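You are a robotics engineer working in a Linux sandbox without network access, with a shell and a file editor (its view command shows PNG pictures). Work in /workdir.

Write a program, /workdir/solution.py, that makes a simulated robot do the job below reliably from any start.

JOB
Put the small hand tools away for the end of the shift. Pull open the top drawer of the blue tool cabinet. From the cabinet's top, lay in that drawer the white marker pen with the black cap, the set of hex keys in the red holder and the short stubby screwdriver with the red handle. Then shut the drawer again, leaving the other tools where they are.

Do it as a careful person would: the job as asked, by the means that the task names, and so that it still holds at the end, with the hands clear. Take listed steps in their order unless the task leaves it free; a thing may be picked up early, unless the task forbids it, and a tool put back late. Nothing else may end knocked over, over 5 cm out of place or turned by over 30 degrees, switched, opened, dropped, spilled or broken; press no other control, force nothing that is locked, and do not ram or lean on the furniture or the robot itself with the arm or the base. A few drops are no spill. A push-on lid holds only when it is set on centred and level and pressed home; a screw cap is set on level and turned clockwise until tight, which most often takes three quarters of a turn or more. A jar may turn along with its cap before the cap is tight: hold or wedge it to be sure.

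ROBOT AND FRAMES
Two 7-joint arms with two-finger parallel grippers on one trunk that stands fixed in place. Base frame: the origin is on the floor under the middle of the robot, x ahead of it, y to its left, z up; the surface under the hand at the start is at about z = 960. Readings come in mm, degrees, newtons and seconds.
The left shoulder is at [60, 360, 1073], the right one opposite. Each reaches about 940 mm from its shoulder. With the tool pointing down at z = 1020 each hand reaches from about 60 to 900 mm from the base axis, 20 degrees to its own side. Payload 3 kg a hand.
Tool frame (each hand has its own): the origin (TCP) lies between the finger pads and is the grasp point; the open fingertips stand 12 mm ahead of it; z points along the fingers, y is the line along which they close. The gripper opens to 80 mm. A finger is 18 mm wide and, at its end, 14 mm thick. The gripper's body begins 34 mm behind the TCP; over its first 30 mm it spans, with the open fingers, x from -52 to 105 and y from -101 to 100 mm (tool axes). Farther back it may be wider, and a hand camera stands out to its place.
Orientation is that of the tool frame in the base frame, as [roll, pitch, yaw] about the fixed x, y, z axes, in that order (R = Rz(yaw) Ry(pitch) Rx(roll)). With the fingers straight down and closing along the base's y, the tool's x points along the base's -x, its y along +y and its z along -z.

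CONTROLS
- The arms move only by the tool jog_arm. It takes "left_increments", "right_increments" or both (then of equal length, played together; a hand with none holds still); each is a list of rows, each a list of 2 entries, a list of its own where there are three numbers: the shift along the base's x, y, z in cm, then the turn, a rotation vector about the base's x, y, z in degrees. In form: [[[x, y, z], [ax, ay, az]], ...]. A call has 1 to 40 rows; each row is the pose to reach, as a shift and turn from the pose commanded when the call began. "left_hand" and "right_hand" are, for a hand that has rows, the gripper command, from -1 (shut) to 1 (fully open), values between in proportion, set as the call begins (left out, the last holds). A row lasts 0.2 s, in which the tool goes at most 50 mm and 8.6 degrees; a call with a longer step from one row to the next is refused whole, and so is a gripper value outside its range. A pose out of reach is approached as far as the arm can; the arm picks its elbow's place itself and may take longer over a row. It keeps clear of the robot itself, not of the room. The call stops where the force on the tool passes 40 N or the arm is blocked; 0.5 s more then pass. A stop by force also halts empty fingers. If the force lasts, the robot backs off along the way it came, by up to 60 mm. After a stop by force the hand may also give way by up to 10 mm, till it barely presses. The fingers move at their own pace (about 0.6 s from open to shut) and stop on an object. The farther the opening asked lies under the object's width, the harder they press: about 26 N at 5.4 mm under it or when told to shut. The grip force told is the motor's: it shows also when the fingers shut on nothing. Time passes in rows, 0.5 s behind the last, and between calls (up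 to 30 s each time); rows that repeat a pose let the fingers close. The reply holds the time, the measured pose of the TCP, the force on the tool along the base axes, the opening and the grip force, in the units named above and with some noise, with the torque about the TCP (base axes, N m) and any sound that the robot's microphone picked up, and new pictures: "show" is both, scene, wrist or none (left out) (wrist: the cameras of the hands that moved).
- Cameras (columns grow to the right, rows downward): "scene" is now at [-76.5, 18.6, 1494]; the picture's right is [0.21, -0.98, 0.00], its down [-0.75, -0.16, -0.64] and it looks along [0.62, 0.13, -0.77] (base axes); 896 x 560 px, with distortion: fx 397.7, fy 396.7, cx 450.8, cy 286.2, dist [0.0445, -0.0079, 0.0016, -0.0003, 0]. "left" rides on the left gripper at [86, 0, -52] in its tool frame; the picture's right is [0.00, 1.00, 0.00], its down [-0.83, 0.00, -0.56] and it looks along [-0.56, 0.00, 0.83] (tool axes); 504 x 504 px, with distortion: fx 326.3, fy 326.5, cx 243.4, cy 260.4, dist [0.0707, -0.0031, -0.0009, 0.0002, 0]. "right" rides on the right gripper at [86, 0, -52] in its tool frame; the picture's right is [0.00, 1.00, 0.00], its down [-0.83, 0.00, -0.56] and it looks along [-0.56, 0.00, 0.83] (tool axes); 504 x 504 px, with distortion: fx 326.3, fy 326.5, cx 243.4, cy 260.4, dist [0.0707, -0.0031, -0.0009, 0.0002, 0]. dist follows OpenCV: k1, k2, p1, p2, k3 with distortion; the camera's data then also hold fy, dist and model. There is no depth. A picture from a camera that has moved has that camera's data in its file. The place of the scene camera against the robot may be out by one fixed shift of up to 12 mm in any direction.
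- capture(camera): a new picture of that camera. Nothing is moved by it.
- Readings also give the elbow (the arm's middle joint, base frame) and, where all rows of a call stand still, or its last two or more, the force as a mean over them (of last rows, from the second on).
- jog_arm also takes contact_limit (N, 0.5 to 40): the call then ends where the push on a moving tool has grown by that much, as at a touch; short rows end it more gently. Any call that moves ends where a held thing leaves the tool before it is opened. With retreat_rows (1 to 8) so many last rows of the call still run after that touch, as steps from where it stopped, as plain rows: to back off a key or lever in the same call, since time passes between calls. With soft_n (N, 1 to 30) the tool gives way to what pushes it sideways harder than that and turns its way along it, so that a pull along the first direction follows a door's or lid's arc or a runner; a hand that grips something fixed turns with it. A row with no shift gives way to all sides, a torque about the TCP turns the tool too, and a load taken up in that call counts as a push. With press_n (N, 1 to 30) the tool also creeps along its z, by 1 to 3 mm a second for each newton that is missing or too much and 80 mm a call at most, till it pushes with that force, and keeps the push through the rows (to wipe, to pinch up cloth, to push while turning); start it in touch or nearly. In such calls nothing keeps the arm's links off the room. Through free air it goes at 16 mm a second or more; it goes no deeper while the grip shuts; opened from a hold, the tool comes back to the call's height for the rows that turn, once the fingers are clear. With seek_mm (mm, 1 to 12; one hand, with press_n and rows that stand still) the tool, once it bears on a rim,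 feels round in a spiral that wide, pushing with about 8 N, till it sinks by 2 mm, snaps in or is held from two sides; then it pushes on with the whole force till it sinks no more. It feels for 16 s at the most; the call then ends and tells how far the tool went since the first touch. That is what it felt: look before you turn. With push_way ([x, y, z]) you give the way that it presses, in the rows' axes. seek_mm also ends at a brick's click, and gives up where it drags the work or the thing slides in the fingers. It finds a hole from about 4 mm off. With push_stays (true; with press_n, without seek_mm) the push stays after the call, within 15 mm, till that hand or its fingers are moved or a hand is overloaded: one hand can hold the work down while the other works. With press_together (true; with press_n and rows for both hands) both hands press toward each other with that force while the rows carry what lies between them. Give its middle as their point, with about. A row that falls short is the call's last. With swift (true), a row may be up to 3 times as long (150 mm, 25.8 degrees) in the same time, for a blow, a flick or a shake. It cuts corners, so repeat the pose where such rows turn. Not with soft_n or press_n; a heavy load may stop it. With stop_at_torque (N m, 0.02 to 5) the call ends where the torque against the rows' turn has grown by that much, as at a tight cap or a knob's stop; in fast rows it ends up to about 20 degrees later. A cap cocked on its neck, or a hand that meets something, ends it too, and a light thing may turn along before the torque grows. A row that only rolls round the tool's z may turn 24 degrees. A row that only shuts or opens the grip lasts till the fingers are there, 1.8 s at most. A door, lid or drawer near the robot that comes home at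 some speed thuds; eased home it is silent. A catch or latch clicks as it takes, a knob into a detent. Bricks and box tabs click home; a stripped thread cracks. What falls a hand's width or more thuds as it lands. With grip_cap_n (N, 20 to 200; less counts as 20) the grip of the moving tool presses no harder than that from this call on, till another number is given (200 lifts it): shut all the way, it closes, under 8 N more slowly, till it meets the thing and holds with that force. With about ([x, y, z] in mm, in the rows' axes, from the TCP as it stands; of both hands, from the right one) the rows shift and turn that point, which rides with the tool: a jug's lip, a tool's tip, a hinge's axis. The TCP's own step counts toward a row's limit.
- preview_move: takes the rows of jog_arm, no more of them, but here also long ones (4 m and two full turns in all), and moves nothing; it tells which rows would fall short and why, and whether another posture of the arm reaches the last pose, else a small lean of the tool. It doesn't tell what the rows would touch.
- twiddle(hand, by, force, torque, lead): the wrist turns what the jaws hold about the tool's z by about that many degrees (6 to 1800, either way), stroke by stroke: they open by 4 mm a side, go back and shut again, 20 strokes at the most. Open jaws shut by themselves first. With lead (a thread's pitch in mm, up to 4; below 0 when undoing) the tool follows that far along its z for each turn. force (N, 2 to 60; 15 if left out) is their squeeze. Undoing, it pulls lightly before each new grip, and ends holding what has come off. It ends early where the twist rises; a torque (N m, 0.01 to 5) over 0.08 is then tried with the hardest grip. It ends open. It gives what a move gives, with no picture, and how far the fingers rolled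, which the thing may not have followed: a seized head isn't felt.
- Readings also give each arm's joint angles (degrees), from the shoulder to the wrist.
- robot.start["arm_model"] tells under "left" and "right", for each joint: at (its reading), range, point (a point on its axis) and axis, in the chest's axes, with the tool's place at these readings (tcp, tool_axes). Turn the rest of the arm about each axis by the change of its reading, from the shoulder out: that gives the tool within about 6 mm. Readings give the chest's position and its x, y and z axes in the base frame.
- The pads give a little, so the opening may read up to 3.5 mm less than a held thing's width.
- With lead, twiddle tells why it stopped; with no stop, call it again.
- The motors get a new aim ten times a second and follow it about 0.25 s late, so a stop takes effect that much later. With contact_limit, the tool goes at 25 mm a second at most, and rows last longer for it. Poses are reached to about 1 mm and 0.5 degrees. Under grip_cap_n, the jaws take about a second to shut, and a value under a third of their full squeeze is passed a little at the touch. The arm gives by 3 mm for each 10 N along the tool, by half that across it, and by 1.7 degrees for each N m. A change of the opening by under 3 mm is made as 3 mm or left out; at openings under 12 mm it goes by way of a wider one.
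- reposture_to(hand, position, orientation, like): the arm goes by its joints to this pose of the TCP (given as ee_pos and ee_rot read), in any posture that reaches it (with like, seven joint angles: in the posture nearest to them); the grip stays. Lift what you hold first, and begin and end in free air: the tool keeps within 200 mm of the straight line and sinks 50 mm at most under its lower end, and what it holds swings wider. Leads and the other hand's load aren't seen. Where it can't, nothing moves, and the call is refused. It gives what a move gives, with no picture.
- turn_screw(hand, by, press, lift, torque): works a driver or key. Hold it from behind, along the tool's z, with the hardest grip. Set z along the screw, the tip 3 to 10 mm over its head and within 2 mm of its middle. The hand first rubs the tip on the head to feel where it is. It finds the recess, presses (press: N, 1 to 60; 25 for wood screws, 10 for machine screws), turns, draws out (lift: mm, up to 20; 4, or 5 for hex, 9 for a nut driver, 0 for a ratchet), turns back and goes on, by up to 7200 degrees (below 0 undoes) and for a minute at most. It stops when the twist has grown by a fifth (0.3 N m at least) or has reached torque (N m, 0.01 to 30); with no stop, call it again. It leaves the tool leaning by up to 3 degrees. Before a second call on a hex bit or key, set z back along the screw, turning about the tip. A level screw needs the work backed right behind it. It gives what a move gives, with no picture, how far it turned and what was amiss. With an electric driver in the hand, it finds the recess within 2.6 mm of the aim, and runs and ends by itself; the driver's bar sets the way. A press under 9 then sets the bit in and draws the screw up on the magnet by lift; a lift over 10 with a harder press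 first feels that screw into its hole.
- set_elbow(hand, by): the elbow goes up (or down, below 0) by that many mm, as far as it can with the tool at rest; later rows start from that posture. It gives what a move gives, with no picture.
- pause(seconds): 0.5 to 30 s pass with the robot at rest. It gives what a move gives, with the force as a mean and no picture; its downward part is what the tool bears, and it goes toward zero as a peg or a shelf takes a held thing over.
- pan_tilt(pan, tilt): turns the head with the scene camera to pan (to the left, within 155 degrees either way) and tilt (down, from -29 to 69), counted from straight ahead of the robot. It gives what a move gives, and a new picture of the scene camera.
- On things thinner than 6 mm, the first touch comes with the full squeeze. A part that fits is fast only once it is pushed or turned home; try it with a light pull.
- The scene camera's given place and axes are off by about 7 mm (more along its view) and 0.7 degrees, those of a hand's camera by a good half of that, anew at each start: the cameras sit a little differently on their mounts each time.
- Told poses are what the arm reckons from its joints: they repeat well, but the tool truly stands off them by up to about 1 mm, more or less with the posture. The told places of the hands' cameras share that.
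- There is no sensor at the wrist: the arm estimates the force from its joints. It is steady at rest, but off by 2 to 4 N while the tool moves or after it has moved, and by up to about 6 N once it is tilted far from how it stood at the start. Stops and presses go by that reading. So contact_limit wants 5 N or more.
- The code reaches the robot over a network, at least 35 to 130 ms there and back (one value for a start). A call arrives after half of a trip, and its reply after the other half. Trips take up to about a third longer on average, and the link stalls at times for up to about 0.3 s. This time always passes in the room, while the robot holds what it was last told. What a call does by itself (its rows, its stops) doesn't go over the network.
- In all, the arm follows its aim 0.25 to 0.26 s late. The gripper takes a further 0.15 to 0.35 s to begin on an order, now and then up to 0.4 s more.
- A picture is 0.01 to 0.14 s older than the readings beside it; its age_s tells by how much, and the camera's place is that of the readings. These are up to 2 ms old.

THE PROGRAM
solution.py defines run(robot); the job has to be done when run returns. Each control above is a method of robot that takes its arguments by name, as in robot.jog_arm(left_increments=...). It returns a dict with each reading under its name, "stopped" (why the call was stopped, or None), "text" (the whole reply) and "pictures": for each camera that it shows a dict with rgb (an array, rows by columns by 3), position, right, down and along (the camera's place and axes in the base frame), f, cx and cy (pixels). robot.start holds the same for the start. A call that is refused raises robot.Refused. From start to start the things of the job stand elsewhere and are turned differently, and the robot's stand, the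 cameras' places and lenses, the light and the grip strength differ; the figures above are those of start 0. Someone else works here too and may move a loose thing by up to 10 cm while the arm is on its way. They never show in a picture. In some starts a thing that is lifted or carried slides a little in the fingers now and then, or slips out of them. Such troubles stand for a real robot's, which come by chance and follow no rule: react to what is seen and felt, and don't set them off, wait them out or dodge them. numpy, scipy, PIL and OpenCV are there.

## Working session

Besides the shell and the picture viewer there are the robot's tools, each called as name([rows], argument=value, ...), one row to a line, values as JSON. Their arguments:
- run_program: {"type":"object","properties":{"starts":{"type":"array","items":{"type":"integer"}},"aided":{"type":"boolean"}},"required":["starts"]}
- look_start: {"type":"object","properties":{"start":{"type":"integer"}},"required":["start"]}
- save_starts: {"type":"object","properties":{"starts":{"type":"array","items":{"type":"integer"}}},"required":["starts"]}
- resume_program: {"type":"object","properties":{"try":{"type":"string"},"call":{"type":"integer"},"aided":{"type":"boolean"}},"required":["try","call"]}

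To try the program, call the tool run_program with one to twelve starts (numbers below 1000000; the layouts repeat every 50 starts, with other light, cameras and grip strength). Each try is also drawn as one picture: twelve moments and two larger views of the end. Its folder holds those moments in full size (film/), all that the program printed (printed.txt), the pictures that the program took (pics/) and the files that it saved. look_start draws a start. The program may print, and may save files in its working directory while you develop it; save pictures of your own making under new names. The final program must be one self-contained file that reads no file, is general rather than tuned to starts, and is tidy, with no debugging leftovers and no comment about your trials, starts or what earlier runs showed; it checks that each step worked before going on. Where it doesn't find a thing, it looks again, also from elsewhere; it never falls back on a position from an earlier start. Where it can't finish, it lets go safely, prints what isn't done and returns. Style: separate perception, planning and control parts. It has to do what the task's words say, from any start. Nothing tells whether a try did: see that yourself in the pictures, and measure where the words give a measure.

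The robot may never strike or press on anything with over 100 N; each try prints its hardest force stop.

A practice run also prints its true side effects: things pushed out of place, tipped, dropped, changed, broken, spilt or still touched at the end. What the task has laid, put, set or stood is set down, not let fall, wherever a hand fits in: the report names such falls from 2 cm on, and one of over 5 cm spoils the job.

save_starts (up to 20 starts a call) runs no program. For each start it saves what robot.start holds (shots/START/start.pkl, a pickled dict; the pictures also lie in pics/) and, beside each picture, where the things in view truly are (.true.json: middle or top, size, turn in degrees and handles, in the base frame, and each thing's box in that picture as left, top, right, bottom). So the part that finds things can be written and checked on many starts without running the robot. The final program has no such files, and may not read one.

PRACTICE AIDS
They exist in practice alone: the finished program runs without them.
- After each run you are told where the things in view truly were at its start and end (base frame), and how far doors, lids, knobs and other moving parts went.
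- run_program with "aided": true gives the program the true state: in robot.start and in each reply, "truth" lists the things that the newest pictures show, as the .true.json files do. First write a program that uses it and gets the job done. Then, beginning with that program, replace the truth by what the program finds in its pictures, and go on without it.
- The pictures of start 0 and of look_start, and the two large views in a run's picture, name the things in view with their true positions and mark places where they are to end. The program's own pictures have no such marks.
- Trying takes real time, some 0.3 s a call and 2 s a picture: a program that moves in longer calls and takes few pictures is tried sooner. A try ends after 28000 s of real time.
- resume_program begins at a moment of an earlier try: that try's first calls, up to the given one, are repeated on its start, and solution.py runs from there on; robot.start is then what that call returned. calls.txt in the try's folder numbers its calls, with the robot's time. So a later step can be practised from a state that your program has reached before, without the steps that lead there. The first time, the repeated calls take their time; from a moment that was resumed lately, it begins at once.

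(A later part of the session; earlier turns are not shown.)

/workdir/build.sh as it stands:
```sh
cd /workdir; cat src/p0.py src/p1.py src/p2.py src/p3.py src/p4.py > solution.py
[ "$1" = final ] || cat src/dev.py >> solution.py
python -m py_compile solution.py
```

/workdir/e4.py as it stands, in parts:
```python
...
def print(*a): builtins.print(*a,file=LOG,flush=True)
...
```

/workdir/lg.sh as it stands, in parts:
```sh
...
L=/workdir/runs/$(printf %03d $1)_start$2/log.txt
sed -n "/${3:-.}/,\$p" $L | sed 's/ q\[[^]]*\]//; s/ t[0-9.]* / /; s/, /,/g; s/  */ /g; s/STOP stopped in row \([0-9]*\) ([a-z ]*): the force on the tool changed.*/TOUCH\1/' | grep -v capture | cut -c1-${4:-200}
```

run_program(starts=[45,46,47,48,49,192,187,185,171,183,167,157])

```text
start 45: the program ran to its end; ended at 226 s after 93 calls; force stops 0; side effects: none; picture: runs/036_start45/film.png
truly, at the start (base frame, mm): top tool cabinet drawer middle [521.0, 50.0, 872.0], slid to 0.0 (shut 0.0, open 375.0); marker pen middle [438.0, -149.0, 969.0], turned -67.0 degrees; hex key set middle [756.0, -210.0, 974.0], turned -99.0 degrees; stubby screwdriver middle [597.0, -182.0, 976.0], turned 164.0 degrees; wire brush middle [438.0, 126.0, 980.0], turned -83.0 degrees; spirit level middle [610.0, 149.0, 986.0], turned -83.0 degrees; hex key middle [459.0, 348.0, 962.0], turned 7.0 degrees; flat screwdriver middle [719.0, 193.0, 975.0], turned -95.0 degrees
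truly, at the end (base frame, mm): top tool cabinet drawer middle [521.0, 50.0, 872.0], slid to -0.0 (shut 0.0, open 375.0); marker pen middle [496.0, 51.0, 861.0], turned -180.0 degrees; hex key set middle [492.0, -22.0, 866.0], turned -180.0 degrees; stubby screwdriver middle [466.0, 116.0, 869.0], turned -179.0 degrees; hex key middle [459.0, 348.0, 962.0], turned 7.0 degrees
truly, parts that move: top tool cabinet drawer slides from 0 (shut) to 375 (open) mm: 0 at the start, 0 to 195.2 on the way, -0 at the end; second tool cabinet drawer slides from 0 (shut) to 375 (open) mm: 0 at the start, 0 to 0 on the way, 0 at the end; third tool cabinet drawer slides from 0 (shut) to 375 (open) mm: 0 at the start, 0 to 0 on the way, 0 at the end; fourth tool cabinet drawer slides from 0 (shut) to 375 (open) mm: 0 at the start, 0 to 0 on the way, 0 at the end
The three tools are in the shut drawer.

start 46: the program ran to its end; ended at 381 s after 142 calls; force stops 0; side effects: none; picture: runs/036_start46/film.png
truly, at the start (base frame, mm): top tool cabinet drawer middle [571.0, 50.0, 872.0], slid to 0.0 (shut 0.0, open 375.0); marker pen middle [578.0, -169.0, 969.0], turned -161.0 degrees; hex key set middle [808.0, -186.0, 974.0], turned -162.0 degrees; stubby screwdriver middle [856.0, 174.0, 976.0], turned 75.0 degrees; spirit level middle [613.0, 149.0, 986.0], turned -83.0 degrees; wire brush middle [488.0, 126.0, 980.0], turned -83.0 degrees; flat screwdriver middle [722.0, 193.0, 975.0], turned -95.0 degrees; hex key middle [509.0, 348.0, 962.0], turned 7.0 degrees; second tool cabinet drawer middle [571.0, 50.0, 779.0], slid to 0.0 (shut 0.0, open 375.0)
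truly, at the end (base frame, mm): top tool cabinet drawer middle [571.0, 50.0, 872.0], slid to -0.0 (shut 0.0, open 375.0); marker pen middle [574.0, 52.0, 861.0], turned 180.0 degrees; hex key set middle [592.0, 154.0, 866.0], turned 180.0 degrees; stubby screwdriver middle [545.0, -46.0, 861.0], turned -2.0 degrees; hex key middle [509.0, 348.0, 962.0], turned 7.0 degrees
truly, parts that move: top tool cabinet drawer slides from 0 (shut) to 375 (open) mm: 0 at the start, 0 to 248.2 on the way, -0 at the end; second tool cabinet drawer slides from 0 (shut) to 375 (open) mm: 0 at the start, 0 to 0 on the way, 0 at the end; third tool cabinet drawer slides from 0 (shut) to 375 (open) mm: 0 at the start, 0 to 0 on the way, 0 at the end; fourth tool cabinet drawer slides from 0 (shut) to 375 (open) mm: 0 at the start, 0 to 0 on the way, 0 at the end
The three tools are in the shut drawer.

start 47: the program ran to its end; ended at 337 s after 125 calls; force stops 0; side effects: none; picture: runs/036_start47/film.png
truly, at the start (base frame, mm): top tool cabinet drawer middle [571.0, 100.0, 872.0], slid to 0.0 (shut 0.0, open 375.0); marker pen middle [533.0, -45.0, 969.0], turned 137.0 degrees; hex key set middle [635.0, -153.0, 974.0], turned -21.0 degrees; stubby screwdriver middle [792.0, -32.0, 976.0], turned -92.0 degrees; spirit level middle [655.0, 199.0, 986.0], turned -83.0 degrees; wire brush middle [488.0, 176.0, 980.0], turned -83.0 degrees; hex key middle [509.0, 398.0, 962.0], turned 7.0 degrees; flat screwdriver middle [764.0, 243.0, 975.0], turned -95.0 degrees
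truly, at the end (base frame, mm): top tool cabinet drawer middle [571.0, 100.0, 872.0], slid to -0.0 (shut 0.0, open 375.0); marker pen middle [576.0, 31.0, 861.0], turned -180.0 degrees; hex key set middle [559.0, 133.0, 866.0], turned 180.0 degrees; stubby screwdriver middle [579.0, 248.0, 869.0], turned -178.0 degrees; hex key middle [509.0, 398.0, 962.0], turned 7.0 degrees
truly, parts that move: top tool cabinet drawer slides from 0 (shut) to 375 (open) mm: 0 at the start, 0 to 247 on the way, -0 at the end; second tool cabinet drawer slides from 0 (shut) to 375 (open) mm: 0 at the start, 0 to 0 on the way, 0 at the end; third tool cabinet drawer slides from 0 (shut) to 375 (open) mm: 0 at the start, 0 to 0 on the way, 0 at the end; fourth tool cabinet drawer slides from 0 (shut) to 375 (open) mm: 0 at the start, 0 to 0 on the way, 0 at the end
The three tools are in the shut drawer.

start 48: the program ran to its end; ended at 283 s after 101 calls; force stops 0; side effects: none; picture: runs/036_start48/film.png
truly, at the start (base frame, mm): top tool cabinet drawer middle [621.0, 50.0, 872.0], slid to 0.0 (shut 0.0, open 375.0); marker pen middle [616.0, -16.0, 969.0], turned -96.0 degrees; hex key set middle [681.0, -180.0, 974.0], turned 174.0 degrees; stubby screwdriver middle [842.0, -11.0, 976.0], turned -102.0 degrees; wire brush middle [538.0, 126.0, 980.0], turned -83.0 degrees; spirit level middle [695.0, 149.0, 986.0], turned -83.0 degrees; hex key middle [559.0, 348.0, 962.0], turned 7.0 degrees; flat screwdriver middle [805.0, 193.0, 975.0], turned -95.0 degrees
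truly, at the end (base frame, mm): top tool cabinet drawer middle [621.0, 50.0, 872.0], slid to -0.0 (shut 0.0, open 375.0); marker pen middle [624.0, 47.0, 861.0], turned 1.0 degrees; hex key set middle [637.0, -54.0, 866.0], turned -180.0 degrees; stubby screwdriver middle [644.0, 140.0, 869.0], turned -153.0 degrees; hex key middle [559.0, 348.0, 962.0], turned 7.0 degrees
truly, parts that move: top tool cabinet drawer slides from 0 (shut) to 375 (open) mm: 0 at the start, 0 to 249.2 on the way, -0 at the end; second tool cabinet drawer slides from 0 (shut) to 375 (open) mm: 0 at the start, 0 to 0 on the way, 0 at the end; third tool cabinet drawer slides from 0 (shut) to 375 (open) mm: 0 at the start, 0 to 0 on the way, 0 at the end; fourth tool cabinet drawer slides from 0 (shut) to 375 (open) mm: 0 at the start, 0 to 0 on the way, 0 at the end
The three tools are in the shut drawer.

start 49: the program ran to its end; ended at 240 s after 100 calls; force stops 0; side effects: none; picture: runs/036_start49/film.png
truly, at the start (base frame, mm): top tool cabinet drawer middle [571.0, 100.0, 872.0], slid to 0.0 (shut 0.0, open 375.0); marker pen middle [583.0, 29.0, 969.0], turned 93.0 degrees; hex key set middle [724.0, -116.0, 974.0], turned -178.0 degrees; stubby screwdriver middle [800.0, -31.0, 976.0], turned -136.0 degrees; wire brush middle [488.0, 176.0, 980.0], turned -83.0 degrees; hex key middle [509.0, 398.0, 962.0], turned 7.0 degrees; spirit level middle [688.0, 174.0, 986.0], turned -83.0 degrees; flat screwdriver middle [797.0, 218.0, 975.0], turned -95.0 degrees
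truly, at the end (base frame, mm): top tool cabinet drawer middle [571.0, 100.0, 872.0], slid to -0.0 (shut 0.0, open 375.0); marker pen middle [572.0, 15.0, 861.0], turned -180.0 degrees; hex key set middle [562.0, 115.0, 866.0], turned -180.0 degrees; stubby screwdriver middle [586.0, 231.0, 869.0], turned -179.0 degrees; hex key middle [509.0, 398.0, 962.0], turned 7.0 degrees
truly, parts that move: top tool cabinet drawer slides from 0 (shut) to 375 (open) mm: 0 at the start, 0 to 246.9 on the way, -0 at the end; second tool cabinet drawer slides from 0 (shut) to 375 (open) mm: 0 at the start, 0 to 0 on the way, 0 at the end; third tool cabinet drawer slides from 0 (shut) to 375 (open) mm: 0 at the start, 0 to 0 on the way, 0 at the end; fourth tool cabinet drawer slides from 0 (shut) to 375 (open) mm: 0 at the start, 0 to 0 on the way, 0 at the end
The three tools are in the shut drawer.

start 192: the program ran to its end; ended at 269 s after 109 calls; force stops 0; side effects: none; picture: runs/036_start192/film.png
truly, at the start (base frame, mm): top tool cabinet drawer middle [621.0, 50.0, 872.0], slid to 0.0 (shut 0.0, open 375.0); marker pen middle [561.0, -183.0, 969.0], turned -129.0 degrees; hex key set middle [854.0, -141.0, 974.0], turned -133.0 degrees; stubby screwdriver middle [895.0, -30.0, 976.0], turned -166.0 degrees; wire brush middle [538.0, 126.0, 980.0], turned -83.0 degrees; hex key middle [559.0, 348.0, 962.0], turned 7.0 degrees; spirit level middle [761.0, 149.0, 986.0], turned -83.0 degrees
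truly, at the end (base frame, mm): top tool cabinet drawer middle [621.0, 50.0, 872.0], slid to -0.0 (shut 0.0, open 375.0); marker pen middle [622.0, 51.0, 861.0], turned 180.0 degrees; hex key set middle [661.0, 135.0, 866.0], turned -180.0 degrees; stubby screwdriver middle [603.0, -52.0, 869.0], turned -1.0 degrees; hex key middle [559.0, 348.0, 962.0], turned 7.0 degrees
truly, parts that move: top tool cabinet drawer slides from 0 (shut) to 375 (open) mm: 0 at the start, 0 to 248.3 on the way, -0 at the end; second tool cabinet drawer slides from 0 (shut) to 375 (open) mm: 0 at the start, 0 to 0 on the way, 0 at the end; third tool cabinet drawer slides from 0 (shut) to 375 (open) mm: 0 at the start, 0 to 0 on the way, 0 at the end; fourth tool cabinet drawer slides from 0 (shut) to 375 (open) mm: 0 at the start, 0 to 0 on the way, 0 at the end
The three tools are in the shut drawer.

start 187: the program ran to its end; ended at 458 s after 148 calls; force stops 0; side effects: none; picture: runs/036_start187/film.png
truly, at the start (base frame, mm): top tool cabinet drawer middle [621.0, 100.0, 872.0], slid to 0.0 (shut 0.0, open 375.0); marker pen middle [600.0, -141.0, 969.0], turned -179.0 degrees; hex key set middle [717.0, -79.0, 974.0], turned 174.0 degrees; stubby screwdriver middle [868.0, 54.0, 976.0], turned 90.0 degrees; hex key middle [559.0, 398.0, 962.0], turned 7.0 degrees; wire brush middle [538.0, 176.0, 980.0], turned -83.0 degrees; spirit level middle [707.0, 199.0, 986.0], turned -83.0 degrees; flat screwdriver middle [817.0, 243.0, 975.0], turned -95.0 degrees
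truly, at the end (base frame, mm): top tool cabinet drawer middle [621.0, 100.0, 872.0], slid to -0.0 (shut 0.0, open 375.0); marker pen middle [624.0, 102.0, 861.0], turned 180.0 degrees; hex key set middle [622.0, -4.0, 866.0], turned 180.0 degrees; stubby screwdriver middle [627.0, 204.0, 869.0], turned 1.0 degrees; hex key middle [559.0, 398.0, 962.0], turned 7.0 degrees
truly, parts that move: top tool cabinet drawer slides from 0 (shut) to 375 (open) mm: 0 at the start, 0 to 248.9 on the way, -0 at the end; second tool cabinet drawer slides from 0 (shut) to 375 (open) mm: 0 at the start, 0 to 0 on the way, 0 at the end; third tool cabinet drawer slides from 0 (shut) to 375 (open) mm: 0 at the start, 0 to 0 on the way, 0 at the end; fourth tool cabinet drawer slides from 0 (shut) to 375 (open) mm: 0 at the start, 0 to 0 on the way, 0 at the end
The three tools are in the shut drawer.

start 185: the program ran to its end; ended at 364 s after 136 calls; force stops 0; side effects: none; picture: runs/036_start185/film.png
truly, at the start (base frame, mm): top tool cabinet drawer middle [621.0, 0.0, 872.0], slid to 0.0 (shut 0.0, open 375.0); marker pen middle [652.0, -231.0, 969.0], turned 94.0 degrees; hex key set middle [735.0, -231.0, 974.0], turned 152.0 degrees; stubby screwdriver middle [907.0, -165.0, 976.0], turned -94.0 degrees; spirit level middle [691.0, 99.0, 986.0], turned -83.0 degrees; wire brush middle [538.0, 76.0, 980.0], turned -82.0 degrees; hex key middle [559.0, 298.0, 962.0], turned 7.0 degrees; flat screwdriver middle [801.0, 143.0, 975.0], turned -95.0 degrees
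truly, at the end (base frame, mm): top tool cabinet drawer middle [621.0, 0.0, 872.0], slid to -0.0 (shut 0.0, open 375.0); marker pen middle [625.0, -1.0, 861.0], turned 0.0 degrees; hex key set middle [641.0, -98.0, 866.0], turned 180.0 degrees; stubby screwdriver middle [622.0, 94.0, 868.0], turned 178.0 degrees; hex key middle [559.0, 298.0, 962.0], turned 7.0 degrees
truly, parts that move: top tool cabinet drawer slides from 0 (shut) to 375 (open) mm: 0 at the start, 0 to 249.1 on the way, -0 at the end; second tool cabinet drawer slides from 0 (shut) to 375 (open) mm: 0 at the start, 0 to 0 on the way, 0 at the end; third tool cabinet drawer slides from 0 (shut) to 375 (open) mm: 0 at the start, 0 to 0 on the way, 0 at the end; fourth tool cabinet drawer slides from 0 (shut) to 375 (open) mm: 0 at the start, 0 to 0 on the way, 0 at the end
The three tools are in the shut drawer.

start 171: the program ran to its end; ended at 283 s after 105 calls; force stops 0; side effects: none; picture: runs/036_start171/film.png
truly, at the start (base frame, mm): top tool cabinet drawer middle [621.0, 100.0, 872.0], slid to 0.0 (shut 0.0, open 375.0); marker pen middle [544.0, -144.0, 969.0], turned -66.0 degrees; hex key set middle [691.0, -141.0, 974.0], turned -104.0 degrees; stubby screwdriver middle [868.0, -49.0, 976.0], turned -108.0 degrees; wire brush middle [538.0, 176.0, 980.0], turned -83.0 degrees; spirit level middle [683.0, 199.0, 986.0], turned -83.0 degrees; hex key middle [559.0, 398.0, 962.0], turned 7.0 degrees; flat screwdriver middle [792.0, 243.0, 975.0], turned -95.0 degrees
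truly, at the end (base frame, mm): top tool cabinet drawer middle [621.0, 100.0, 872.0], slid to -0.0 (shut 0.0, open 375.0); marker pen middle [626.0, 100.0, 861.0], turned 0.0 degrees; hex key set middle [607.0, -2.0, 866.0], turned -180.0 degrees; stubby screwdriver middle [653.0, 306.0, 869.0], turned 132.0 degrees; hex key middle [559.0, 398.0, 962.0], turned 7.0 degrees
truly, parts that move: top tool cabinet drawer slides from 0 (shut) to 375 (open) mm: 0 at the start, 0 to 248.9 on the way, -0 at the end; second tool cabinet drawer slides from 0 (shut) to 375 (open) mm: 0 at the start, 0 to 0 on the way, 0 at the end; third tool cabinet drawer slides from 0 (shut) to 375 (open) mm: 0 at the start, 0 to 0 on the way, 0 at the end; fourth tool cabinet drawer slides from 0 (shut) to 375 (open) mm: 0 at the start, 0 to 0 on the way, 0 at the end
The three tools are in the shut drawer.

start 183: the program ran to its end; ended at 281 s after 98 calls; force stops 0; side effects: none; picture: runs/036_start183/film.png
truly, at the start (base frame, mm): top tool cabinet drawer middle [571.0, 0.0, 872.0], slid to 0.0 (shut 0.0, open 375.0); marker pen middle [534.0, -187.0, 969.0], turned 65.0 degrees; hex key set middle [605.0, -191.0, 974.0], turned -88.0 degrees; stubby screwdriver middle [864.0, -86.0, 976.0], turned -86.0 degrees; spirit level middle [688.0, 65.0, 986.0], turned -83.0 degrees; wire brush middle [488.0, 76.0, 980.0], turned -82.0 degrees; hex key middle [509.0, 298.0, 962.0], turned 7.0 degrees; flat screwdriver middle [797.0, 109.0, 975.0], turned -95.0 degrees
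truly, at the end (base frame, mm): top tool cabinet drawer middle [571.0, 0.0, 872.0], slid to -0.0 (shut 0.0, open 375.0); marker pen middle [576.0, 1.0, 861.0], turned 0.0 degrees; hex key set middle [557.0, 105.0, 866.0], turned 180.0 degrees; stubby screwdriver middle [558.0, -98.0, 868.0], turned 18.0 degrees; hex key middle [509.0, 298.0, 962.0], turned 7.0 degrees
truly, parts that move: top tool cabinet drawer slides from 0 (shut) to 375 (open) mm: 0 at the start, 0 to 248 on the way, -0 at the end; second tool cabinet drawer slides from 0 (shut) to 375 (open) mm: 0 at the start, 0 to 0 on the way, 0 at the end; third tool cabinet drawer slides from 0 (shut) to 375 (open) mm: 0 at the start, 0 to 0 on the way, 0 at the end; fourth tool cabinet drawer slides from 0 (shut) to 375 (open) mm: 0 at the start, 0 to 0 on the way, 0 at the end
The three tools are in the shut drawer.

start 167: the program ran to its end; ended at 402 s after 133 calls; force stops 0; side effects: none; picture: runs/036_start167/film.png
truly, at the start (base frame, mm): top tool cabinet drawer middle [571.0, 0.0, 872.0], slid to 0.0 (shut 0.0, open 375.0); marker pen middle [541.0, -314.0, 969.0], turned 174.0 degrees; hex key set middle [793.0, -233.0, 974.0], turned -127.0 degrees; stubby screwdriver middle [844.0, -7.0, 976.0], turned -95.0 degrees; wire brush middle [488.0, 76.0, 980.0], turned -82.0 degrees; spirit level middle [649.0, 99.0, 986.0], turned -83.0 degrees; hex key middle [509.0, 298.0, 962.0], turned 7.0 degrees; flat screwdriver middle [759.0, 143.0, 975.0], turned -95.0 degrees
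truly, at the end (base frame, mm): top tool cabinet drawer middle [571.0, 0.0, 872.0], slid to -0.0 (shut 0.0, open 375.0); stubby screwdriver middle [563.0, -103.0, 868.0], turned 1.0 degrees; hex key middle [509.0, 298.0, 962.0], turned 7.0 degrees
truly, parts that move: top tool cabinet drawer slides from 0 (shut) to 375 (open) mm: 0 at the start, 0 to 248.9 on the way, -0 at the end; second tool cabinet drawer slides from 0 (shut) to 375 (open) mm: 0 at the start, 0 to 0 on the way, 0 at the end; third tool cabinet drawer slides from 0 (shut) to 375 (open) mm: 0 at the start, 0 to 0 on the way, 0 at the end; fourth tool cabinet drawer slides from 0 (shut) to 375 (open) mm: 0 at the start, 0 to 0 on the way, 0 at the end
The three tools are in the shut drawer.

start 157: the program ran to its end; ended at 299 s after 107 calls; force stops 0; side effects: none; picture: runs/036_start157/film.png
truly, at the start (base frame, mm): top tool cabinet drawer middle [621.0, 50.0, 872.0], slid to 0.0 (shut 0.0, open 375.0); marker pen middle [758.0, -268.0, 969.0], turned -177.0 degrees; hex key set middle [870.0, -220.0, 974.0], turned 179.0 degrees; stubby screwdriver middle [757.0, -220.0, 976.0], turned -5.0 degrees; wire brush middle [538.0, 126.0, 980.0], turned -83.0 degrees; hex key middle [559.0, 348.0, 962.0], turned 7.0 degrees; spirit level middle [738.0, 118.0, 986.0], turned -83.0 degrees; flat screwdriver middle [847.0, 162.0, 975.0], turned -95.0 degrees
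truly, at the end (base frame, mm): top tool cabinet drawer middle [621.0, 50.0, 872.0], slid to -0.0 (shut 0.0, open 375.0); marker pen middle [623.0, 49.0, 861.0], turned 180.0 degrees; hex key set middle [604.0, -56.0, 866.0], turned 0.0 degrees; stubby screwdriver middle [598.0, 149.0, 869.0], turned -1.0 degrees; hex key middle [559.0, 348.0, 962.0], turned 7.0 degrees
truly, parts that move: top tool cabinet drawer slides from 0 (shut) to 375 (open) mm: 0 at the start, 0 to 247.7 on the way, -0 at the end; second tool cabinet drawer slides from 0 (shut) to 375 (open) mm: 0 at the start, 0 to 0 on the way, 0 at the end; third tool cabinet drawer slides from 0 (shut) to 375 (open) mm: 0 at the start, 0 to 0 on the way, 0 at the end; fourth tool cabinet drawer slides from 0 (shut) to 375 (open) mm: 0 at the start, 0 to 0 on the way, 0 at the end
The three tools are in the shut drawer.
```

```bash
cd /workdir && cat last.py; python last.py 036; ls runs/036_start171; head -5 runs/036_start171/calls.txt | cut -c1-200; grep -c "left the tool" runs/036_start*/calls.txt
```

```text
import sys,glob,cv2,numpy as np
ims=[]
for d in sorted(glob.glob(f'runs/{sys.argv[1]}_start*'),key=lambda d:int(d.split('start')[1])):
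    f=sorted(p for p in glob.glob(d+'/pics/*.png') if 'scene' not in p)[-1]
    im=cv2.imread(f);im=(255*(im/255.)**(1/1.4)).astype(np.uint8)
    im=cv2.resize(im,(315,315));cv2.putText(im,d.split('_')[1]+' '+f.split('/')[-1][:-4],(4,14),0,0.45,(0,255,255),1);ims.append(im)
while len(ims)%4: ims.append(ims[0]*0)
cv2.imwrite('v/a.png',np.vstack([np.hstack(ims[i:i+4]) for i in range(0,len(ims),4)]))
calls.txt
film
film.png
pics
printed.txt
solution.py
1 1.3 s pan_tilt
2 5.6 s jog_arm
3 5.6 s capture
4 9.8 s jog_arm
5 9.9 s capture
runs/036_start157/calls.txt:0
runs/036_start167/calls.txt:0
runs/036_start171/calls.txt:0
runs/036_start183/calls.txt:0
runs/036_start185/calls.txt:0
runs/036_start187/calls.txt:0
runs/036_start192/calls.txt:0
runs/036_start45/calls.txt:0
runs/036_start46/calls.txt:0
runs/036_start47/calls.txt:0
runs/036_start48/calls.txt:0
runs/036_start49/calls.txt:0
```

View /workdir/v/a.png

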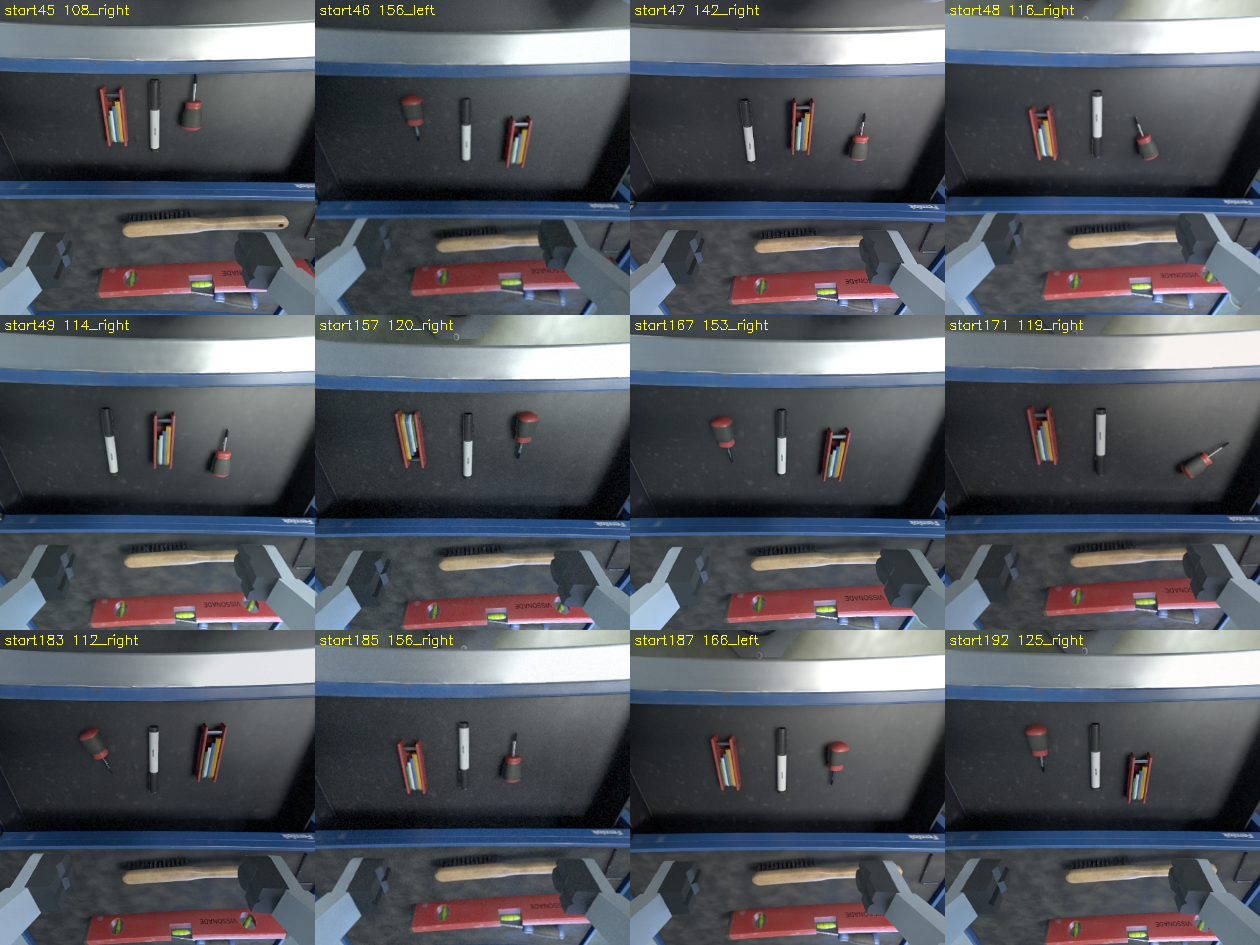

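```bash
cd /workdir && sh build.sh
```

```text
(no output)
```

run_program(starts=[171,48,183,46], aided=true)

```text
start 171: the program ran to its end; ended at 357 s after 145 calls; force stops 0; side effects: none; picture: runs/037_start171/film.png
truly, at the start (base frame, mm): top tool cabinet drawer middle [621.0, 100.0, 872.0], slid to 0.0 (shut 0.0, open 375.0); marker pen middle [544.0, -144.0, 969.0], turned -66.0 degrees; hex key set middle [691.0, -141.0, 974.0], turned -104.0 degrees; stubby screwdriver middle [868.0, -49.0, 976.0], turned -108.0 degrees; wire brush middle [538.0, 176.0, 980.0], turned -83.0 degrees; spirit level middle [683.0, 199.0, 986.0], turned -83.0 degrees; hex key middle [559.0, 398.0, 962.0], turned 7.0 degrees; flat screwdriver middle [792.0, 243.0, 975.0], turned -95.0 degrees
truly, at the end (base frame, mm): top tool cabinet drawer middle [621.0, 100.0, 872.0], slid to -0.0 (shut 0.0, open 375.0); marker pen middle [626.0, 101.0, 861.0], turned 0.0 degrees; hex key set middle [649.0, 12.0, 866.0], turned 180.0 degrees; stubby screwdriver middle [636.0, 193.0, 869.0], turned -180.0 degrees; hex key middle [559.0, 398.0, 962.0], turned 7.0 degrees
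truly, parts that move: top tool cabinet drawer slides from 0 (shut) to 375 (open) mm: 0 at the start, 0 to 249.3 on the way, -0 at the end; second tool cabinet drawer slides from 0 (shut) to 375 (open) mm: 0 at the start, 0 to 0 on the way, 0 at the end; third tool cabinet drawer slides from 0 (shut) to 375 (open) mm: 0 at the start, 0 to 0 on the way, 0 at the end; fourth tool cabinet drawer slides from 0 (shut) to 375 (open) mm: 0 at the start, 0 to 0 on the way, 0 at the end
The three tools are in the shut drawer.

start 48: the program ran to its end; ended at 342 s after 117 calls; force stops 0; side effects: none; picture: runs/037_start48/film.png
truly, at the start (base frame, mm): top tool cabinet drawer middle [621.0, 50.0, 872.0], slid to 0.0 (shut 0.0, open 375.0); marker pen middle [616.0, -16.0, 969.0], turned -96.0 degrees; hex key set middle [681.0, -180.0, 974.0], turned 174.0 degrees; stubby screwdriver middle [842.0, -11.0, 976.0], turned -102.0 degrees; wire brush middle [538.0, 126.0, 980.0], turned -83.0 degrees; spirit level middle [695.0, 149.0, 986.0], turned -83.0 degrees; hex key middle [559.0, 348.0, 962.0], turned 7.0 degrees; flat screwdriver middle [805.0, 193.0, 975.0], turned -95.0 degrees
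truly, at the end (base frame, mm): top tool cabinet drawer middle [621.0, 50.0, 872.0], slid to -0.0 (shut 0.0, open 375.0); marker pen middle [622.0, -52.0, 861.0], turned 1.0 degrees; hex key set middle [621.0, 49.0, 866.0], turned 180.0 degrees; stubby screwdriver middle [640.0, 147.0, 868.0], turned -155.0 degrees; hex key middle [559.0, 348.0, 962.0], turned 7.0 degrees
truly, parts that move: top tool cabinet drawer slides from 0 (shut) to 375 (open) mm: 0 at the start, 0 to 248.7 on the way, -0 at the end; second tool cabinet drawer slides from 0 (shut) to 375 (open) mm: 0 at the start, 0 to 0 on the way, 0 at the end; third tool cabinet drawer slides from 0 (shut) to 375 (open) mm: 0 at the start, 0 to 0 on the way, 0 at the end; fourth tool cabinet drawer slides from 0 (shut) to 375 (open) mm: 0 at the start, 0 to 0 on the way, 0 at the end
The three tools are in the shut drawer.

start 183: the program ran to its end; ended at 311 s after 125 calls; force stops 0; side effects: none; picture: runs/037_start183/film.png
truly, at the start (base frame, mm): top tool cabinet drawer middle [571.0, 0.0, 872.0], slid to 0.0 (shut 0.0, open 375.0); marker pen middle [534.0, -187.0, 969.0], turned 65.0 degrees; hex key set middle [605.0, -191.0, 974.0], turned -88.0 degrees; stubby screwdriver middle [864.0, -86.0, 976.0], turned -86.0 degrees; spirit level middle [688.0, 65.0, 986.0], turned -83.0 degrees; wire brush middle [488.0, 76.0, 980.0], turned -82.0 degrees; hex key middle [509.0, 298.0, 962.0], turned 7.0 degrees; flat screwdriver middle [797.0, 109.0, 975.0], turned -95.0 degrees
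truly, at the end (base frame, mm): top tool cabinet drawer middle [571.0, 0.0, 872.0], slid to -0.0 (shut 0.0, open 375.0); marker pen middle [576.0, 8.0, 861.0], turned 0.0 degrees; hex key set middle [559.0, 104.0, 866.0], turned 0.0 degrees; stubby screwdriver middle [594.0, -84.0, 868.0], turned -3.0 degrees; hex key middle [509.0, 298.0, 962.0], turned 7.0 degrees
truly, parts that move: top tool cabinet drawer slides from 0 (shut) to 375 (open) mm: 0 at the start, 0 to 247.5 on the way, -0 at the end; second tool cabinet drawer slides from 0 (shut) to 375 (open) mm: 0 at the start, 0 to 0 on the way, 0 at the end; third tool cabinet drawer slides from 0 (shut) to 375 (open) mm: 0 at the start, 0 to 0 on the way, 0 at the end; fourth tool cabinet drawer slides from 0 (shut) to 375 (open) mm: 0 at the start, 0 to 0 on the way, 0 at the end
The three tools are in the shut drawer.

start 46: the program ran to its end; ended at 297 s after 114 calls; force stops 0; side effects: none; picture: runs/037_start46/film.png
truly, at the start (base frame, mm): top tool cabinet drawer middle [571.0, 50.0, 872.0], slid to 0.0 (shut 0.0, open 375.0); marker pen middle [578.0, -169.0, 969.0], turned -161.0 degrees; hex key set middle [808.0, -186.0, 974.0], turned -162.0 degrees; stubby screwdriver middle [856.0, 174.0, 976.0], turned 75.0 degrees; spirit level middle [613.0, 149.0, 986.0], turned -83.0 degrees; wire brush middle [488.0, 126.0, 980.0], turned -83.0 degrees; flat screwdriver middle [722.0, 193.0, 975.0], turned -95.0 degrees; hex key middle [509.0, 348.0, 962.0], turned 7.0 degrees; second tool cabinet drawer middle [571.0, 50.0, 779.0], slid to 0.0 (shut 0.0, open 375.0)
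truly, at the end (base frame, mm): top tool cabinet drawer middle [571.0, 50.0, 872.0], slid to -0.0 (shut 0.0, open 375.0); marker pen middle [573.0, 52.0, 861.0], turned 179.0 degrees; hex key set middle [592.0, 155.0, 866.0], turned 180.0 degrees; stubby screwdriver middle [547.0, -50.0, 869.0], turned 179.0 degrees; hex key middle [509.0, 348.0, 962.0], turned 7.0 degrees
truly, parts that move: top tool cabinet drawer slides from 0 (shut) to 375 (open) mm: 0 at the start, 0 to 247.9 on the way, -0 at the end; second tool cabinet drawer slides from 0 (shut) to 375 (open) mm: 0 at the start, 0 to 0 on the way, 0 at the end; third tool cabinet drawer slides from 0 (shut) to 375 (open) mm: 0 at the start, 0 to 0 on the way, 0 at the end; fourth tool cabinet drawer slides from 0 (shut) to 375 (open) mm: 0 at the start, 0 to 0 on the way, 0 at the end
The three tools are in the shut drawer.
```

```bash
cd /workdir && cp v/final_b.py solution.py; for s in 171 48 183 46; do d=$(ls -d runs/*_start$s | tail -1); echo "== $d $(wc -l < $d/calls.txt) vs $(wc -l < runs/036_start$s/calls.txt)"; grep -E 'left the tool' $d/log.txt | cut -c1-90; tac $d/log.txt | awk '/^SHUT/{f=1} f{print} f&&/^PLAN/{exit}' | tac | sed -E 's/ q\[[^]]*\]//; s/stopped in row//; s/\(right hand\)|\(left hand\)//' | grep -v capture | cut -c1-150; done
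```

```text
== runs/037_start171 145 vs 105
  #53 t122.5 r n16 [648.9, -104.5, 1054.2] [-179, -12, -123] F[2, -1, 0] w0.0 q[39, 24, -1
  #74 t166.7 r n6 [668.9, -124.4, 1044.2] [180, -14, -108] F[1, 1, -1] w0.0 q[8, 27, 20, 8
PLAN right c4.2 p-21 r6 k0 gap14 at[790.2, -62.7, 981.7] pushNone
  #116 t283.0 r n5 [790.4, -62.9, 1052.7] [173, 21, -118] F[1, -2, 1] w79.9   
  #117 t284.8 r n4 [790.0, -63.1, 1052.3] [173, 21, -118] F[2, -1, 0] w62.9   
  #118 t288.9 r n18 [789.9, -62.8, 981.6] [173, 21, -118] F[1, -2, 2] w62.9 cl8  
BOT20 stub True m0.65 s1.00 d[0, -1, -4] e[1, 0]
  #120 t290.8 r n4 [789.9, -62.7, 981.9] [173, 21, -118] F[2, -2, 2] w34.3   
  #121 t292.2 r n4 [789.9, -62.7, 981.9] [173, 21, -118] F[2, -2, 2] w34.3   
  #122 t294.2 r n7 [790.6, -63.2, 989.9] [173, 21, -118] F[2, -1, 1] w34.3   
  #123 t295.9 r n6 [790.8, -62.4, 1056.1] [173, 21, -118] F[2, 1, 1] w34.3   
LAY_DOWN
  #124 t300.6 r n17 [575.6, 193.2, 1054.9] [180, 21, -180] F[3, -2, -1] w34.3   
  #125 t303.2 r n10 [416.4, 194.1, 1055.2] [-180, 21, 180] F[0, 0, -1] w34.3   
  #126 t306.6 r n14 [416.2, 194.0, 933.6] [-180, 21, 180] F[0, -1, 0] w34.3   
  #127 t309.7 r n13 [416.0, 194.4, 886.1] [-180, 21, 180] F[1, 0, 0] w34.3 cl8  
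  #128 t312.4 r n12 [416.2, 194.7, 874.4] [-180, 21, 180] F[2, 1, 2] w34.3 cl6 STOP  10 : the force on the tool changed by as much as was asked; the c
LOWER 0.5
  #129 t314.1 r n4 [416.2, 194.7, 874.4] [-180, 21, 180] F[2, 1, 1] w51.3   
  #130 t316.1 r n7 [416.2, 194.2, 914.3] [-180, 21, 180] F[1, -1, -2] w51.3   
  #131 t318.1 r n7 [416.2, 193.6, 1047.1] [-180, 21, 180] F[2, 0, 0] w51.3   
  #132 t320.4 r n9 [294.5, 92.6, 1169.4] [180, 0, -180] F[3, 1, -1] w79.9   
SEE21 update drawer 246 hex  e[-2, -2, 0] m0.75 | stub e[-1, -4, 2] m0.67 | mark e[-1, 0, 2] m0.82 0.0s cab [490.7, 92.0, -0.1]
SEEK stubby screwdriver
SHUT_DRAWER
== runs/037_start48 117 vs 101
PLAN left c5.3 p14 r4 k-12 gap14 at[615.4, -45.4, 977.3] pushNone
  #84 t252.0 l n5 [615.3, -45.3, 1050.1] [176, -14, 74] F[0, 1, 0] w80.0   
  #85 t253.8 l n4 [615.3, -45.4, 1050.1] [176, -14, 74] F[0, 1, 0] w45.9   
  #86 t258.0 l n18 [615.1, -45.7, 977.1] [176, -14, 74] F[2, 2, 1] w45.9 cl8  
BOT13 mark True m0.69 s1.00 d[1, -1, -1] e[3, 0]
  #88 t259.9 l n4 [615.0, -45.8, 977.1] [176, -14, 74] F[2, 2, 1] w18.9   
  #89 t261.3 l n4 [615.0, -45.8, 977.1] [176, -14, 74] F[2, 2, 1] w18.9   
  #90 t263.3 l n7 [615.0, -45.5, 984.8] [176, -14, 74] F[2, 1, 0] w18.9   
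  #91 t265.1 l n6 [615.3, -45.3, 1049.5] [176, -14, 74] F[1, 1, -1] w18.9   
LAY_DOWN
  #92 t270.5 l n21 [565.9, -50.4, 1050.0] [180, -13, 180] F[1, 1, 1] w18.9   
  #93 t273.1 l n10 [402.4, -49.8, 1049.4] [-180, -13, 180] F[0, 2, -1] w18.9   
  #94 t276.5 l n14 [402.0, -49.9, 928.9] [-180, -13, -180] F[0, 1, 0] w18.9   
  #95 t279.7 l n13 [402.3, -49.3, 880.5] [-180, -13, -180] F[-2, 1, 0] w18.9 cl8  
  #96 t282.3 l n12 [402.3, -49.9, 869.4] [-180, -14, -180] F[-2, 2, 1] w18.9 cl6 STOP  10 : the force on the tool changed by as much as was asked; the
LOWER 0.3
  #97 t284.0 l n4 [402.1, -50.1, 869.4] [-180, -13, -180] F[-3, 2, 0] w33.8   
  #98 t286.0 l n7 [402.3, -49.3, 909.2] [-180, -13, -180] F[0, 1, 0] w33.8   
  #99 t288.0 l n7 [402.0, -49.3, 1046.0] [-180, -13, -180] F[0, 1, 0] w33.8   
  #100 t290.2 l n8 [287.3, 52.2, 1170.2] [-180, 0, 180] F[-2, 0, -1] w79.7   
SEE14 update drawer 244 hex  e[2, -3, 0] m0.84 | stub e[2, -4, -1] m0.65 | mark e[0, -2, -2] m0.80 0.0s cab [489.2, 52.0, -0.0]
SEEK marker pen
SHUT_DRAWER
== runs/037_start183 125 vs 98
  #52 t118.9 r n6 [603.6, -186.5, 1047.1] [-176, -14, -90] F[-1, -1, 2] w0.0 q[28, 6, -6, 
PLAN right c2.4 p21 r0 k0 gap14 at[804.6, -196.8, 979.3] pushNone
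  #96 t238.5 r n5 [804.9, -197.4, 1047.0] [180, -21, 90] F[1, -2, 0] w80.1   
  #97 t240.2 r n4 [804.9, -197.5, 1047.0] [180, -21, 90] F[1, -2, 0] w63.0   
  #98 t244.2 r n17 [805.3, -197.4, 979.4] [180, -21, 90] F[2, -1, 1] w63.0 cl8  
BOT15 stub True m0.92 s0.85 d[-1, -1, 0] e[0, 0]
  #100 t246.1 r n4 [805.3, -197.4, 979.5] [180, -21, 90] F[2, -1, 1] w35.3   
  #101 t247.5 r n4 [805.2, -197.4, 979.5] [180, -21, 90] F[2, -1, 1] w35.3   
  #102 t249.4 r n7 [804.9, -197.3, 987.5] [180, -21, 90] F[1, -1, 0] w35.0   
  #103 t251.2 r n6 [804.9, -197.2, 1053.3] [180, -21, 90] F[1, 0, -1] w35.0   
LAY_DOWN
  #104 t256.2 r n19 [485.2, -82.7, 1052.9] [180, -21, 180] F[2, -3, -1] w35.0   
  #105 t258.8 r n10 [321.6, -81.4, 1052.9] [180, -21, 180] F[3, -2, -1] w35.0   
  #106 t262.1 r n14 [321.6, -81.6, 931.4] [-180, -21, 180] F[1, -2, 0] w35.0   
  #107 t265.3 r n13 [321.7, -82.2, 883.5] [180, -21, 180] F[2, -2, -1] w35.0 cl8  
  #108 t267.0 r n12 [321.9, -82.3, 877.7] [180, -21, 180] F[2, -2, 0] w35.0 cl6 STOP  6 : the force on the tool changed by as much as was asked; the c
  #109 t268.6 r n9 [321.9, -82.2, 877.6] [180, -21, 180] F[0, -2, 2] w35.0 cl12 STOP  5 : the force on the tool changed by as much as was asked; the c
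LOWER 6.1
  #110 t270.3 r n4 [321.9, -82.2, 877.6] [180, -21, 180] F[0, -2, 0] w50.8   
  #111 t272.3 r n7 [321.5, -82.0, 917.2] [180, -21, 180] F[0, -3, -2] w50.8   
  #112 t274.2 r n7 [321.5, -82.0, 1046.5] [180, -21, 180] F[1, -2, 0] w50.8   
  #113 t276.4 r n8 [237.6, 3.4, 1170.0] [180, 0, 180] F[0, -1, 1] w79.8   
SEE16 update drawer 246 hex  e[1, 0, 0] m0.80 | stub e[0, 3, 1] m0.75 | mark e[-1, 2, 1] m0.78 0.0s cab [440.0, 2.5, -0.3]
SEEK stubby screwdriver
SHUT_DRAWER
== runs/037_start46 114 vs 142
PLAN left c4.1 p7 r6 k0 gap10 at[819.2, 134.0, 978.3] pushNone
  #81 t206.6 l n5 [819.5, 132.9, 1051.4] [174, -7, 80] F[2, 0, 0] w79.8   
  #82 t208.4 l n4 [819.4, 132.9, 1051.4] [174, -7, 80] F[1, 0, 0] w54.9   
  #83 t212.5 l n18 [819.4, 133.2, 978.9] [174, -7, 80] F[1, 1, 0] w54.9 cl8  
BOT12 stub True m0.85 s1.00 d[0, -1, -2] e[0, 0]
  #85 t214.5 l n4 [819.4, 133.1, 978.4] [174, -7, 80] F[1, 1, 0] w33.9   
  #86 t215.8 l n4 [819.4, 133.1, 978.4] [174, -7, 80] F[1, 1, 0] w33.9   
  #87 t217.8 l n7 [820.1, 133.5, 986.5] [174, -7, 80] F[0, 1, -1] w33.9   
  #88 t219.6 l n6 [819.5, 133.5, 1052.5] [174, -7, 80] F[1, 2, -2] w33.9   
LAY_DOWN
  #89 t224.7 l n19 [491.2, -47.1, 1052.0] [180, -7, 180] F[1, 1, -2] w33.8   
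  #90 t227.3 l n10 [327.3, -46.7, 1050.8] [180, -7, -180] F[1, 1, -1] w33.8   
  #91 t230.6 l n14 [327.1, -47.2, 929.9] [180, -7, -180] F[2, 1, -1] w33.8   
  #92 t233.8 l n13 [327.3, -47.0, 881.8] [180, -7, -180] F[1, 1, -2] w33.8 cl8  
  #93 t236.2 l n12 [326.9, -47.1, 871.2] [180, -7, -180] F[1, 0, -1] w33.8 cl6 STOP  9 : the force on the tool changed by as much as was asked; the co
LOWER 0.8
  #94 t237.9 l n4 [326.9, -47.1, 871.2] [180, -7, -180] F[0, 0, 0] w50.7   
  #95 t239.9 l n7 [327.1, -46.6, 911.1] [180, -7, -180] F[1, 0, -1] w50.7   
  #96 t241.9 l n7 [327.1, -46.7, 1046.0] [180, -7, -180] F[1, 0, -1] w50.7   
  #97 t244.1 l n8 [236.6, 55.9, 1169.4] [-180, 0, 180] F[2, 2, 0] w79.7   
SEE13 update drawer 245 hex  e[0, 0, 0] m0.84 | stub e[0, 1, -2] m0.68 | mark e[-1, 0, 0] m0.92 0.1s cab [439.5, 55.0, -0.2]
SEEK stubby screwdriver
SHUT_DRAWER
```

```bash
cd /workdir && cat > seq.py <<'E'
import sys,glob,json,numpy as np
# for each wrist picture: call number, camera place, and the durations of the calls since the one before
for d in sorted(glob.glob(f'runs/{sys.argv[1]}_start*'),key=lambda d:int(d.split('start')[1])):
    L=[l.split() for l in open(d+'/calls.txt')]
    seg=[];t=0;o=[]
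    for l in L:
        if not l[0].isdigit(): continue
        now=float(l[1])
        if l[3]=='capture':
            if len(seg)>=int(sys.argv[2]): o.append(f"   #{l[0]} n{len(seg)}: "+' '.join(seg))
            seg=[]
        else: seg.append(f"{now-t:.1f}" if l[3]=='jog_arm' else 'R')
        t=now
    if len(sys.argv)<4 or d.split('start')[1] in sys.argv[3:]: print(d);print('\n'.join(o[1:]))
E
python seq.py 036 6 171 48 183 45; ls runs/036_start171/pics | head -8; cat runs/036_start171/pics/119_right.json | head -c 600
```

```text
runs/036_start45
   #41 n13: 1.8 1.4 2.0 1.8 5.5 2.4 3.4 3.2 2.6 1.9 2.0 2.0 2.0
   #62 n13: 1.9 1.4 2.0 1.8 4.9 2.6 3.4 3.2 2.7 1.8 2.0 2.0 2.0
   #83 n13: 2.0 1.4 2.0 1.8 5.1 2.4 3.4 3.2 2.7 1.8 2.0 2.0 2.0
runs/036_start48
   #45 n13: 1.9 1.3 2.0 1.9 5.4 2.7 3.4 3.1 2.7 1.8 2.1 2.0 2.2
   #68 n13: 1.8 1.4 2.0 1.8 3.6 2.6 3.4 3.1 2.6 1.8 2.0 1.9 2.2
   #89 n13: 2.0 1.3 2.0 1.8 4.6 2.5 3.4 3.2 2.2 1.6 2.0 2.0 2.3
runs/036_start171
   #41 n13: 2.0 1.4 2.0 1.7 4.0 2.6 3.4 3.2 2.4 1.7 2.0 2.0 2.0
   #62 n13: 1.8 1.4 2.1 1.8 4.6 2.5 3.4 3.2 2.5 1.6 2.0 1.9 2.2
   #77 n7: 1.8 1.4 4.9 0.8 2.0 1.6 2.1
   #93 n9: 2.0 1.4 2.0 1.7 4.9 2.6 1.6 1.6 2.4
runs/036_start183
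   #41 n13: 1.8 1.4 1.9 1.8 4.1 2.5 3.4 3.1 2.7 1.7 2.0 1.9 2.0
   #62 n13: 1.8 1.3 2.0 1.7 5.1 2.6 3.3 3.2 2.7 1.7 2.0 1.9 2.2
   #86 n16: 2.0 1.4 1.9 1.8 5.8 1.2 2.5 3.6 3.2 2.3 1.7 2.0 1.9 5.1 2.3 R
000_left.json
000_left.png
000_right.json
000_right.png
000_scene.json
000_scene.png
001_scene.json
001_scene.png
{"position": [203.8, 96.2, 1221.8], "right": [0.0002, 1.0, -0.001], "down": [0.8252, 0.0005, 0.5649], "along": [0.5649, -0.0009, -0.8252], "f": 326.3, "cx": 243.4, "cy": 260.4, "fy": 326.5, "dist": [0.0707, -0.0031, -0.0009, 0.0002, 0], "model": "radial", "age_s": 0.096}
```

```bash
cd /workdir && cmp solution.py v/final_b.py && cat > slips.py <<'E'
import sys,glob
for run in sys.argv[1:]:
  for d in sorted(glob.glob(f'runs/{run}_start*'),key=lambda d:int(d.split('start')[1])):
    seg=[];t=0;full=0;cut=[]
    for l in (l.split() for l in open(d+'/calls.txt')):
        if not l[0].isdigit(): continue
        now=float(l[1])
        if l[3]=='capture':
            s=seg
            lowered=any(3.1<s[i]<4.3 and 2.8<s[i+1]<3.7 and s[i+2]<3.3 for i in range(3,len(s)-5)) and len(s)>=12 and 0 not in s[:8]
            gripped=any(1.6<s[i]<2.4 and 1.1<s[i+1]<1.8 and 1.2<s[i+2]<2.4 for i in range(min(len(s)-3,6)))
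            if lowered and int(l[0])>25: full+=1
            elif gripped and int(l[0])>25 and len(s)>=5: cut.append(f"#{l[0]}: "+' '.join('%.1f'%x for x in s))
            seg=[]
        else: seg.append(now-t if l[3]=='jog_arm' else 0)
        t=now
    if full!=3 or cut: print(d,'full lay-downs',full,'| other:',' || '.join(cut))
E
python slips.py 036
```

```text
runs/036_start46 full lay-downs 3 | other: #91: 1.8 1.4 1.9 1.5 2.0 1.6
runs/036_start47 full lay-downs 3 | other: #92: 2.1 1.3 2.0 1.8 1.5 2.4
runs/036_start171 full lay-downs 2 | other: #93: 2.0 1.4 2.0 1.7 4.9 2.6 1.6 1.6 2.4
runs/036_start185 full lay-downs 3 | other: #34: 1.8 1.3 1.9 1.5 2.0 1.7
runs/036_start187 full lay-downs 3 | other: #81: 1.9 1.4 2.1 1.8 1.6 2.1
```

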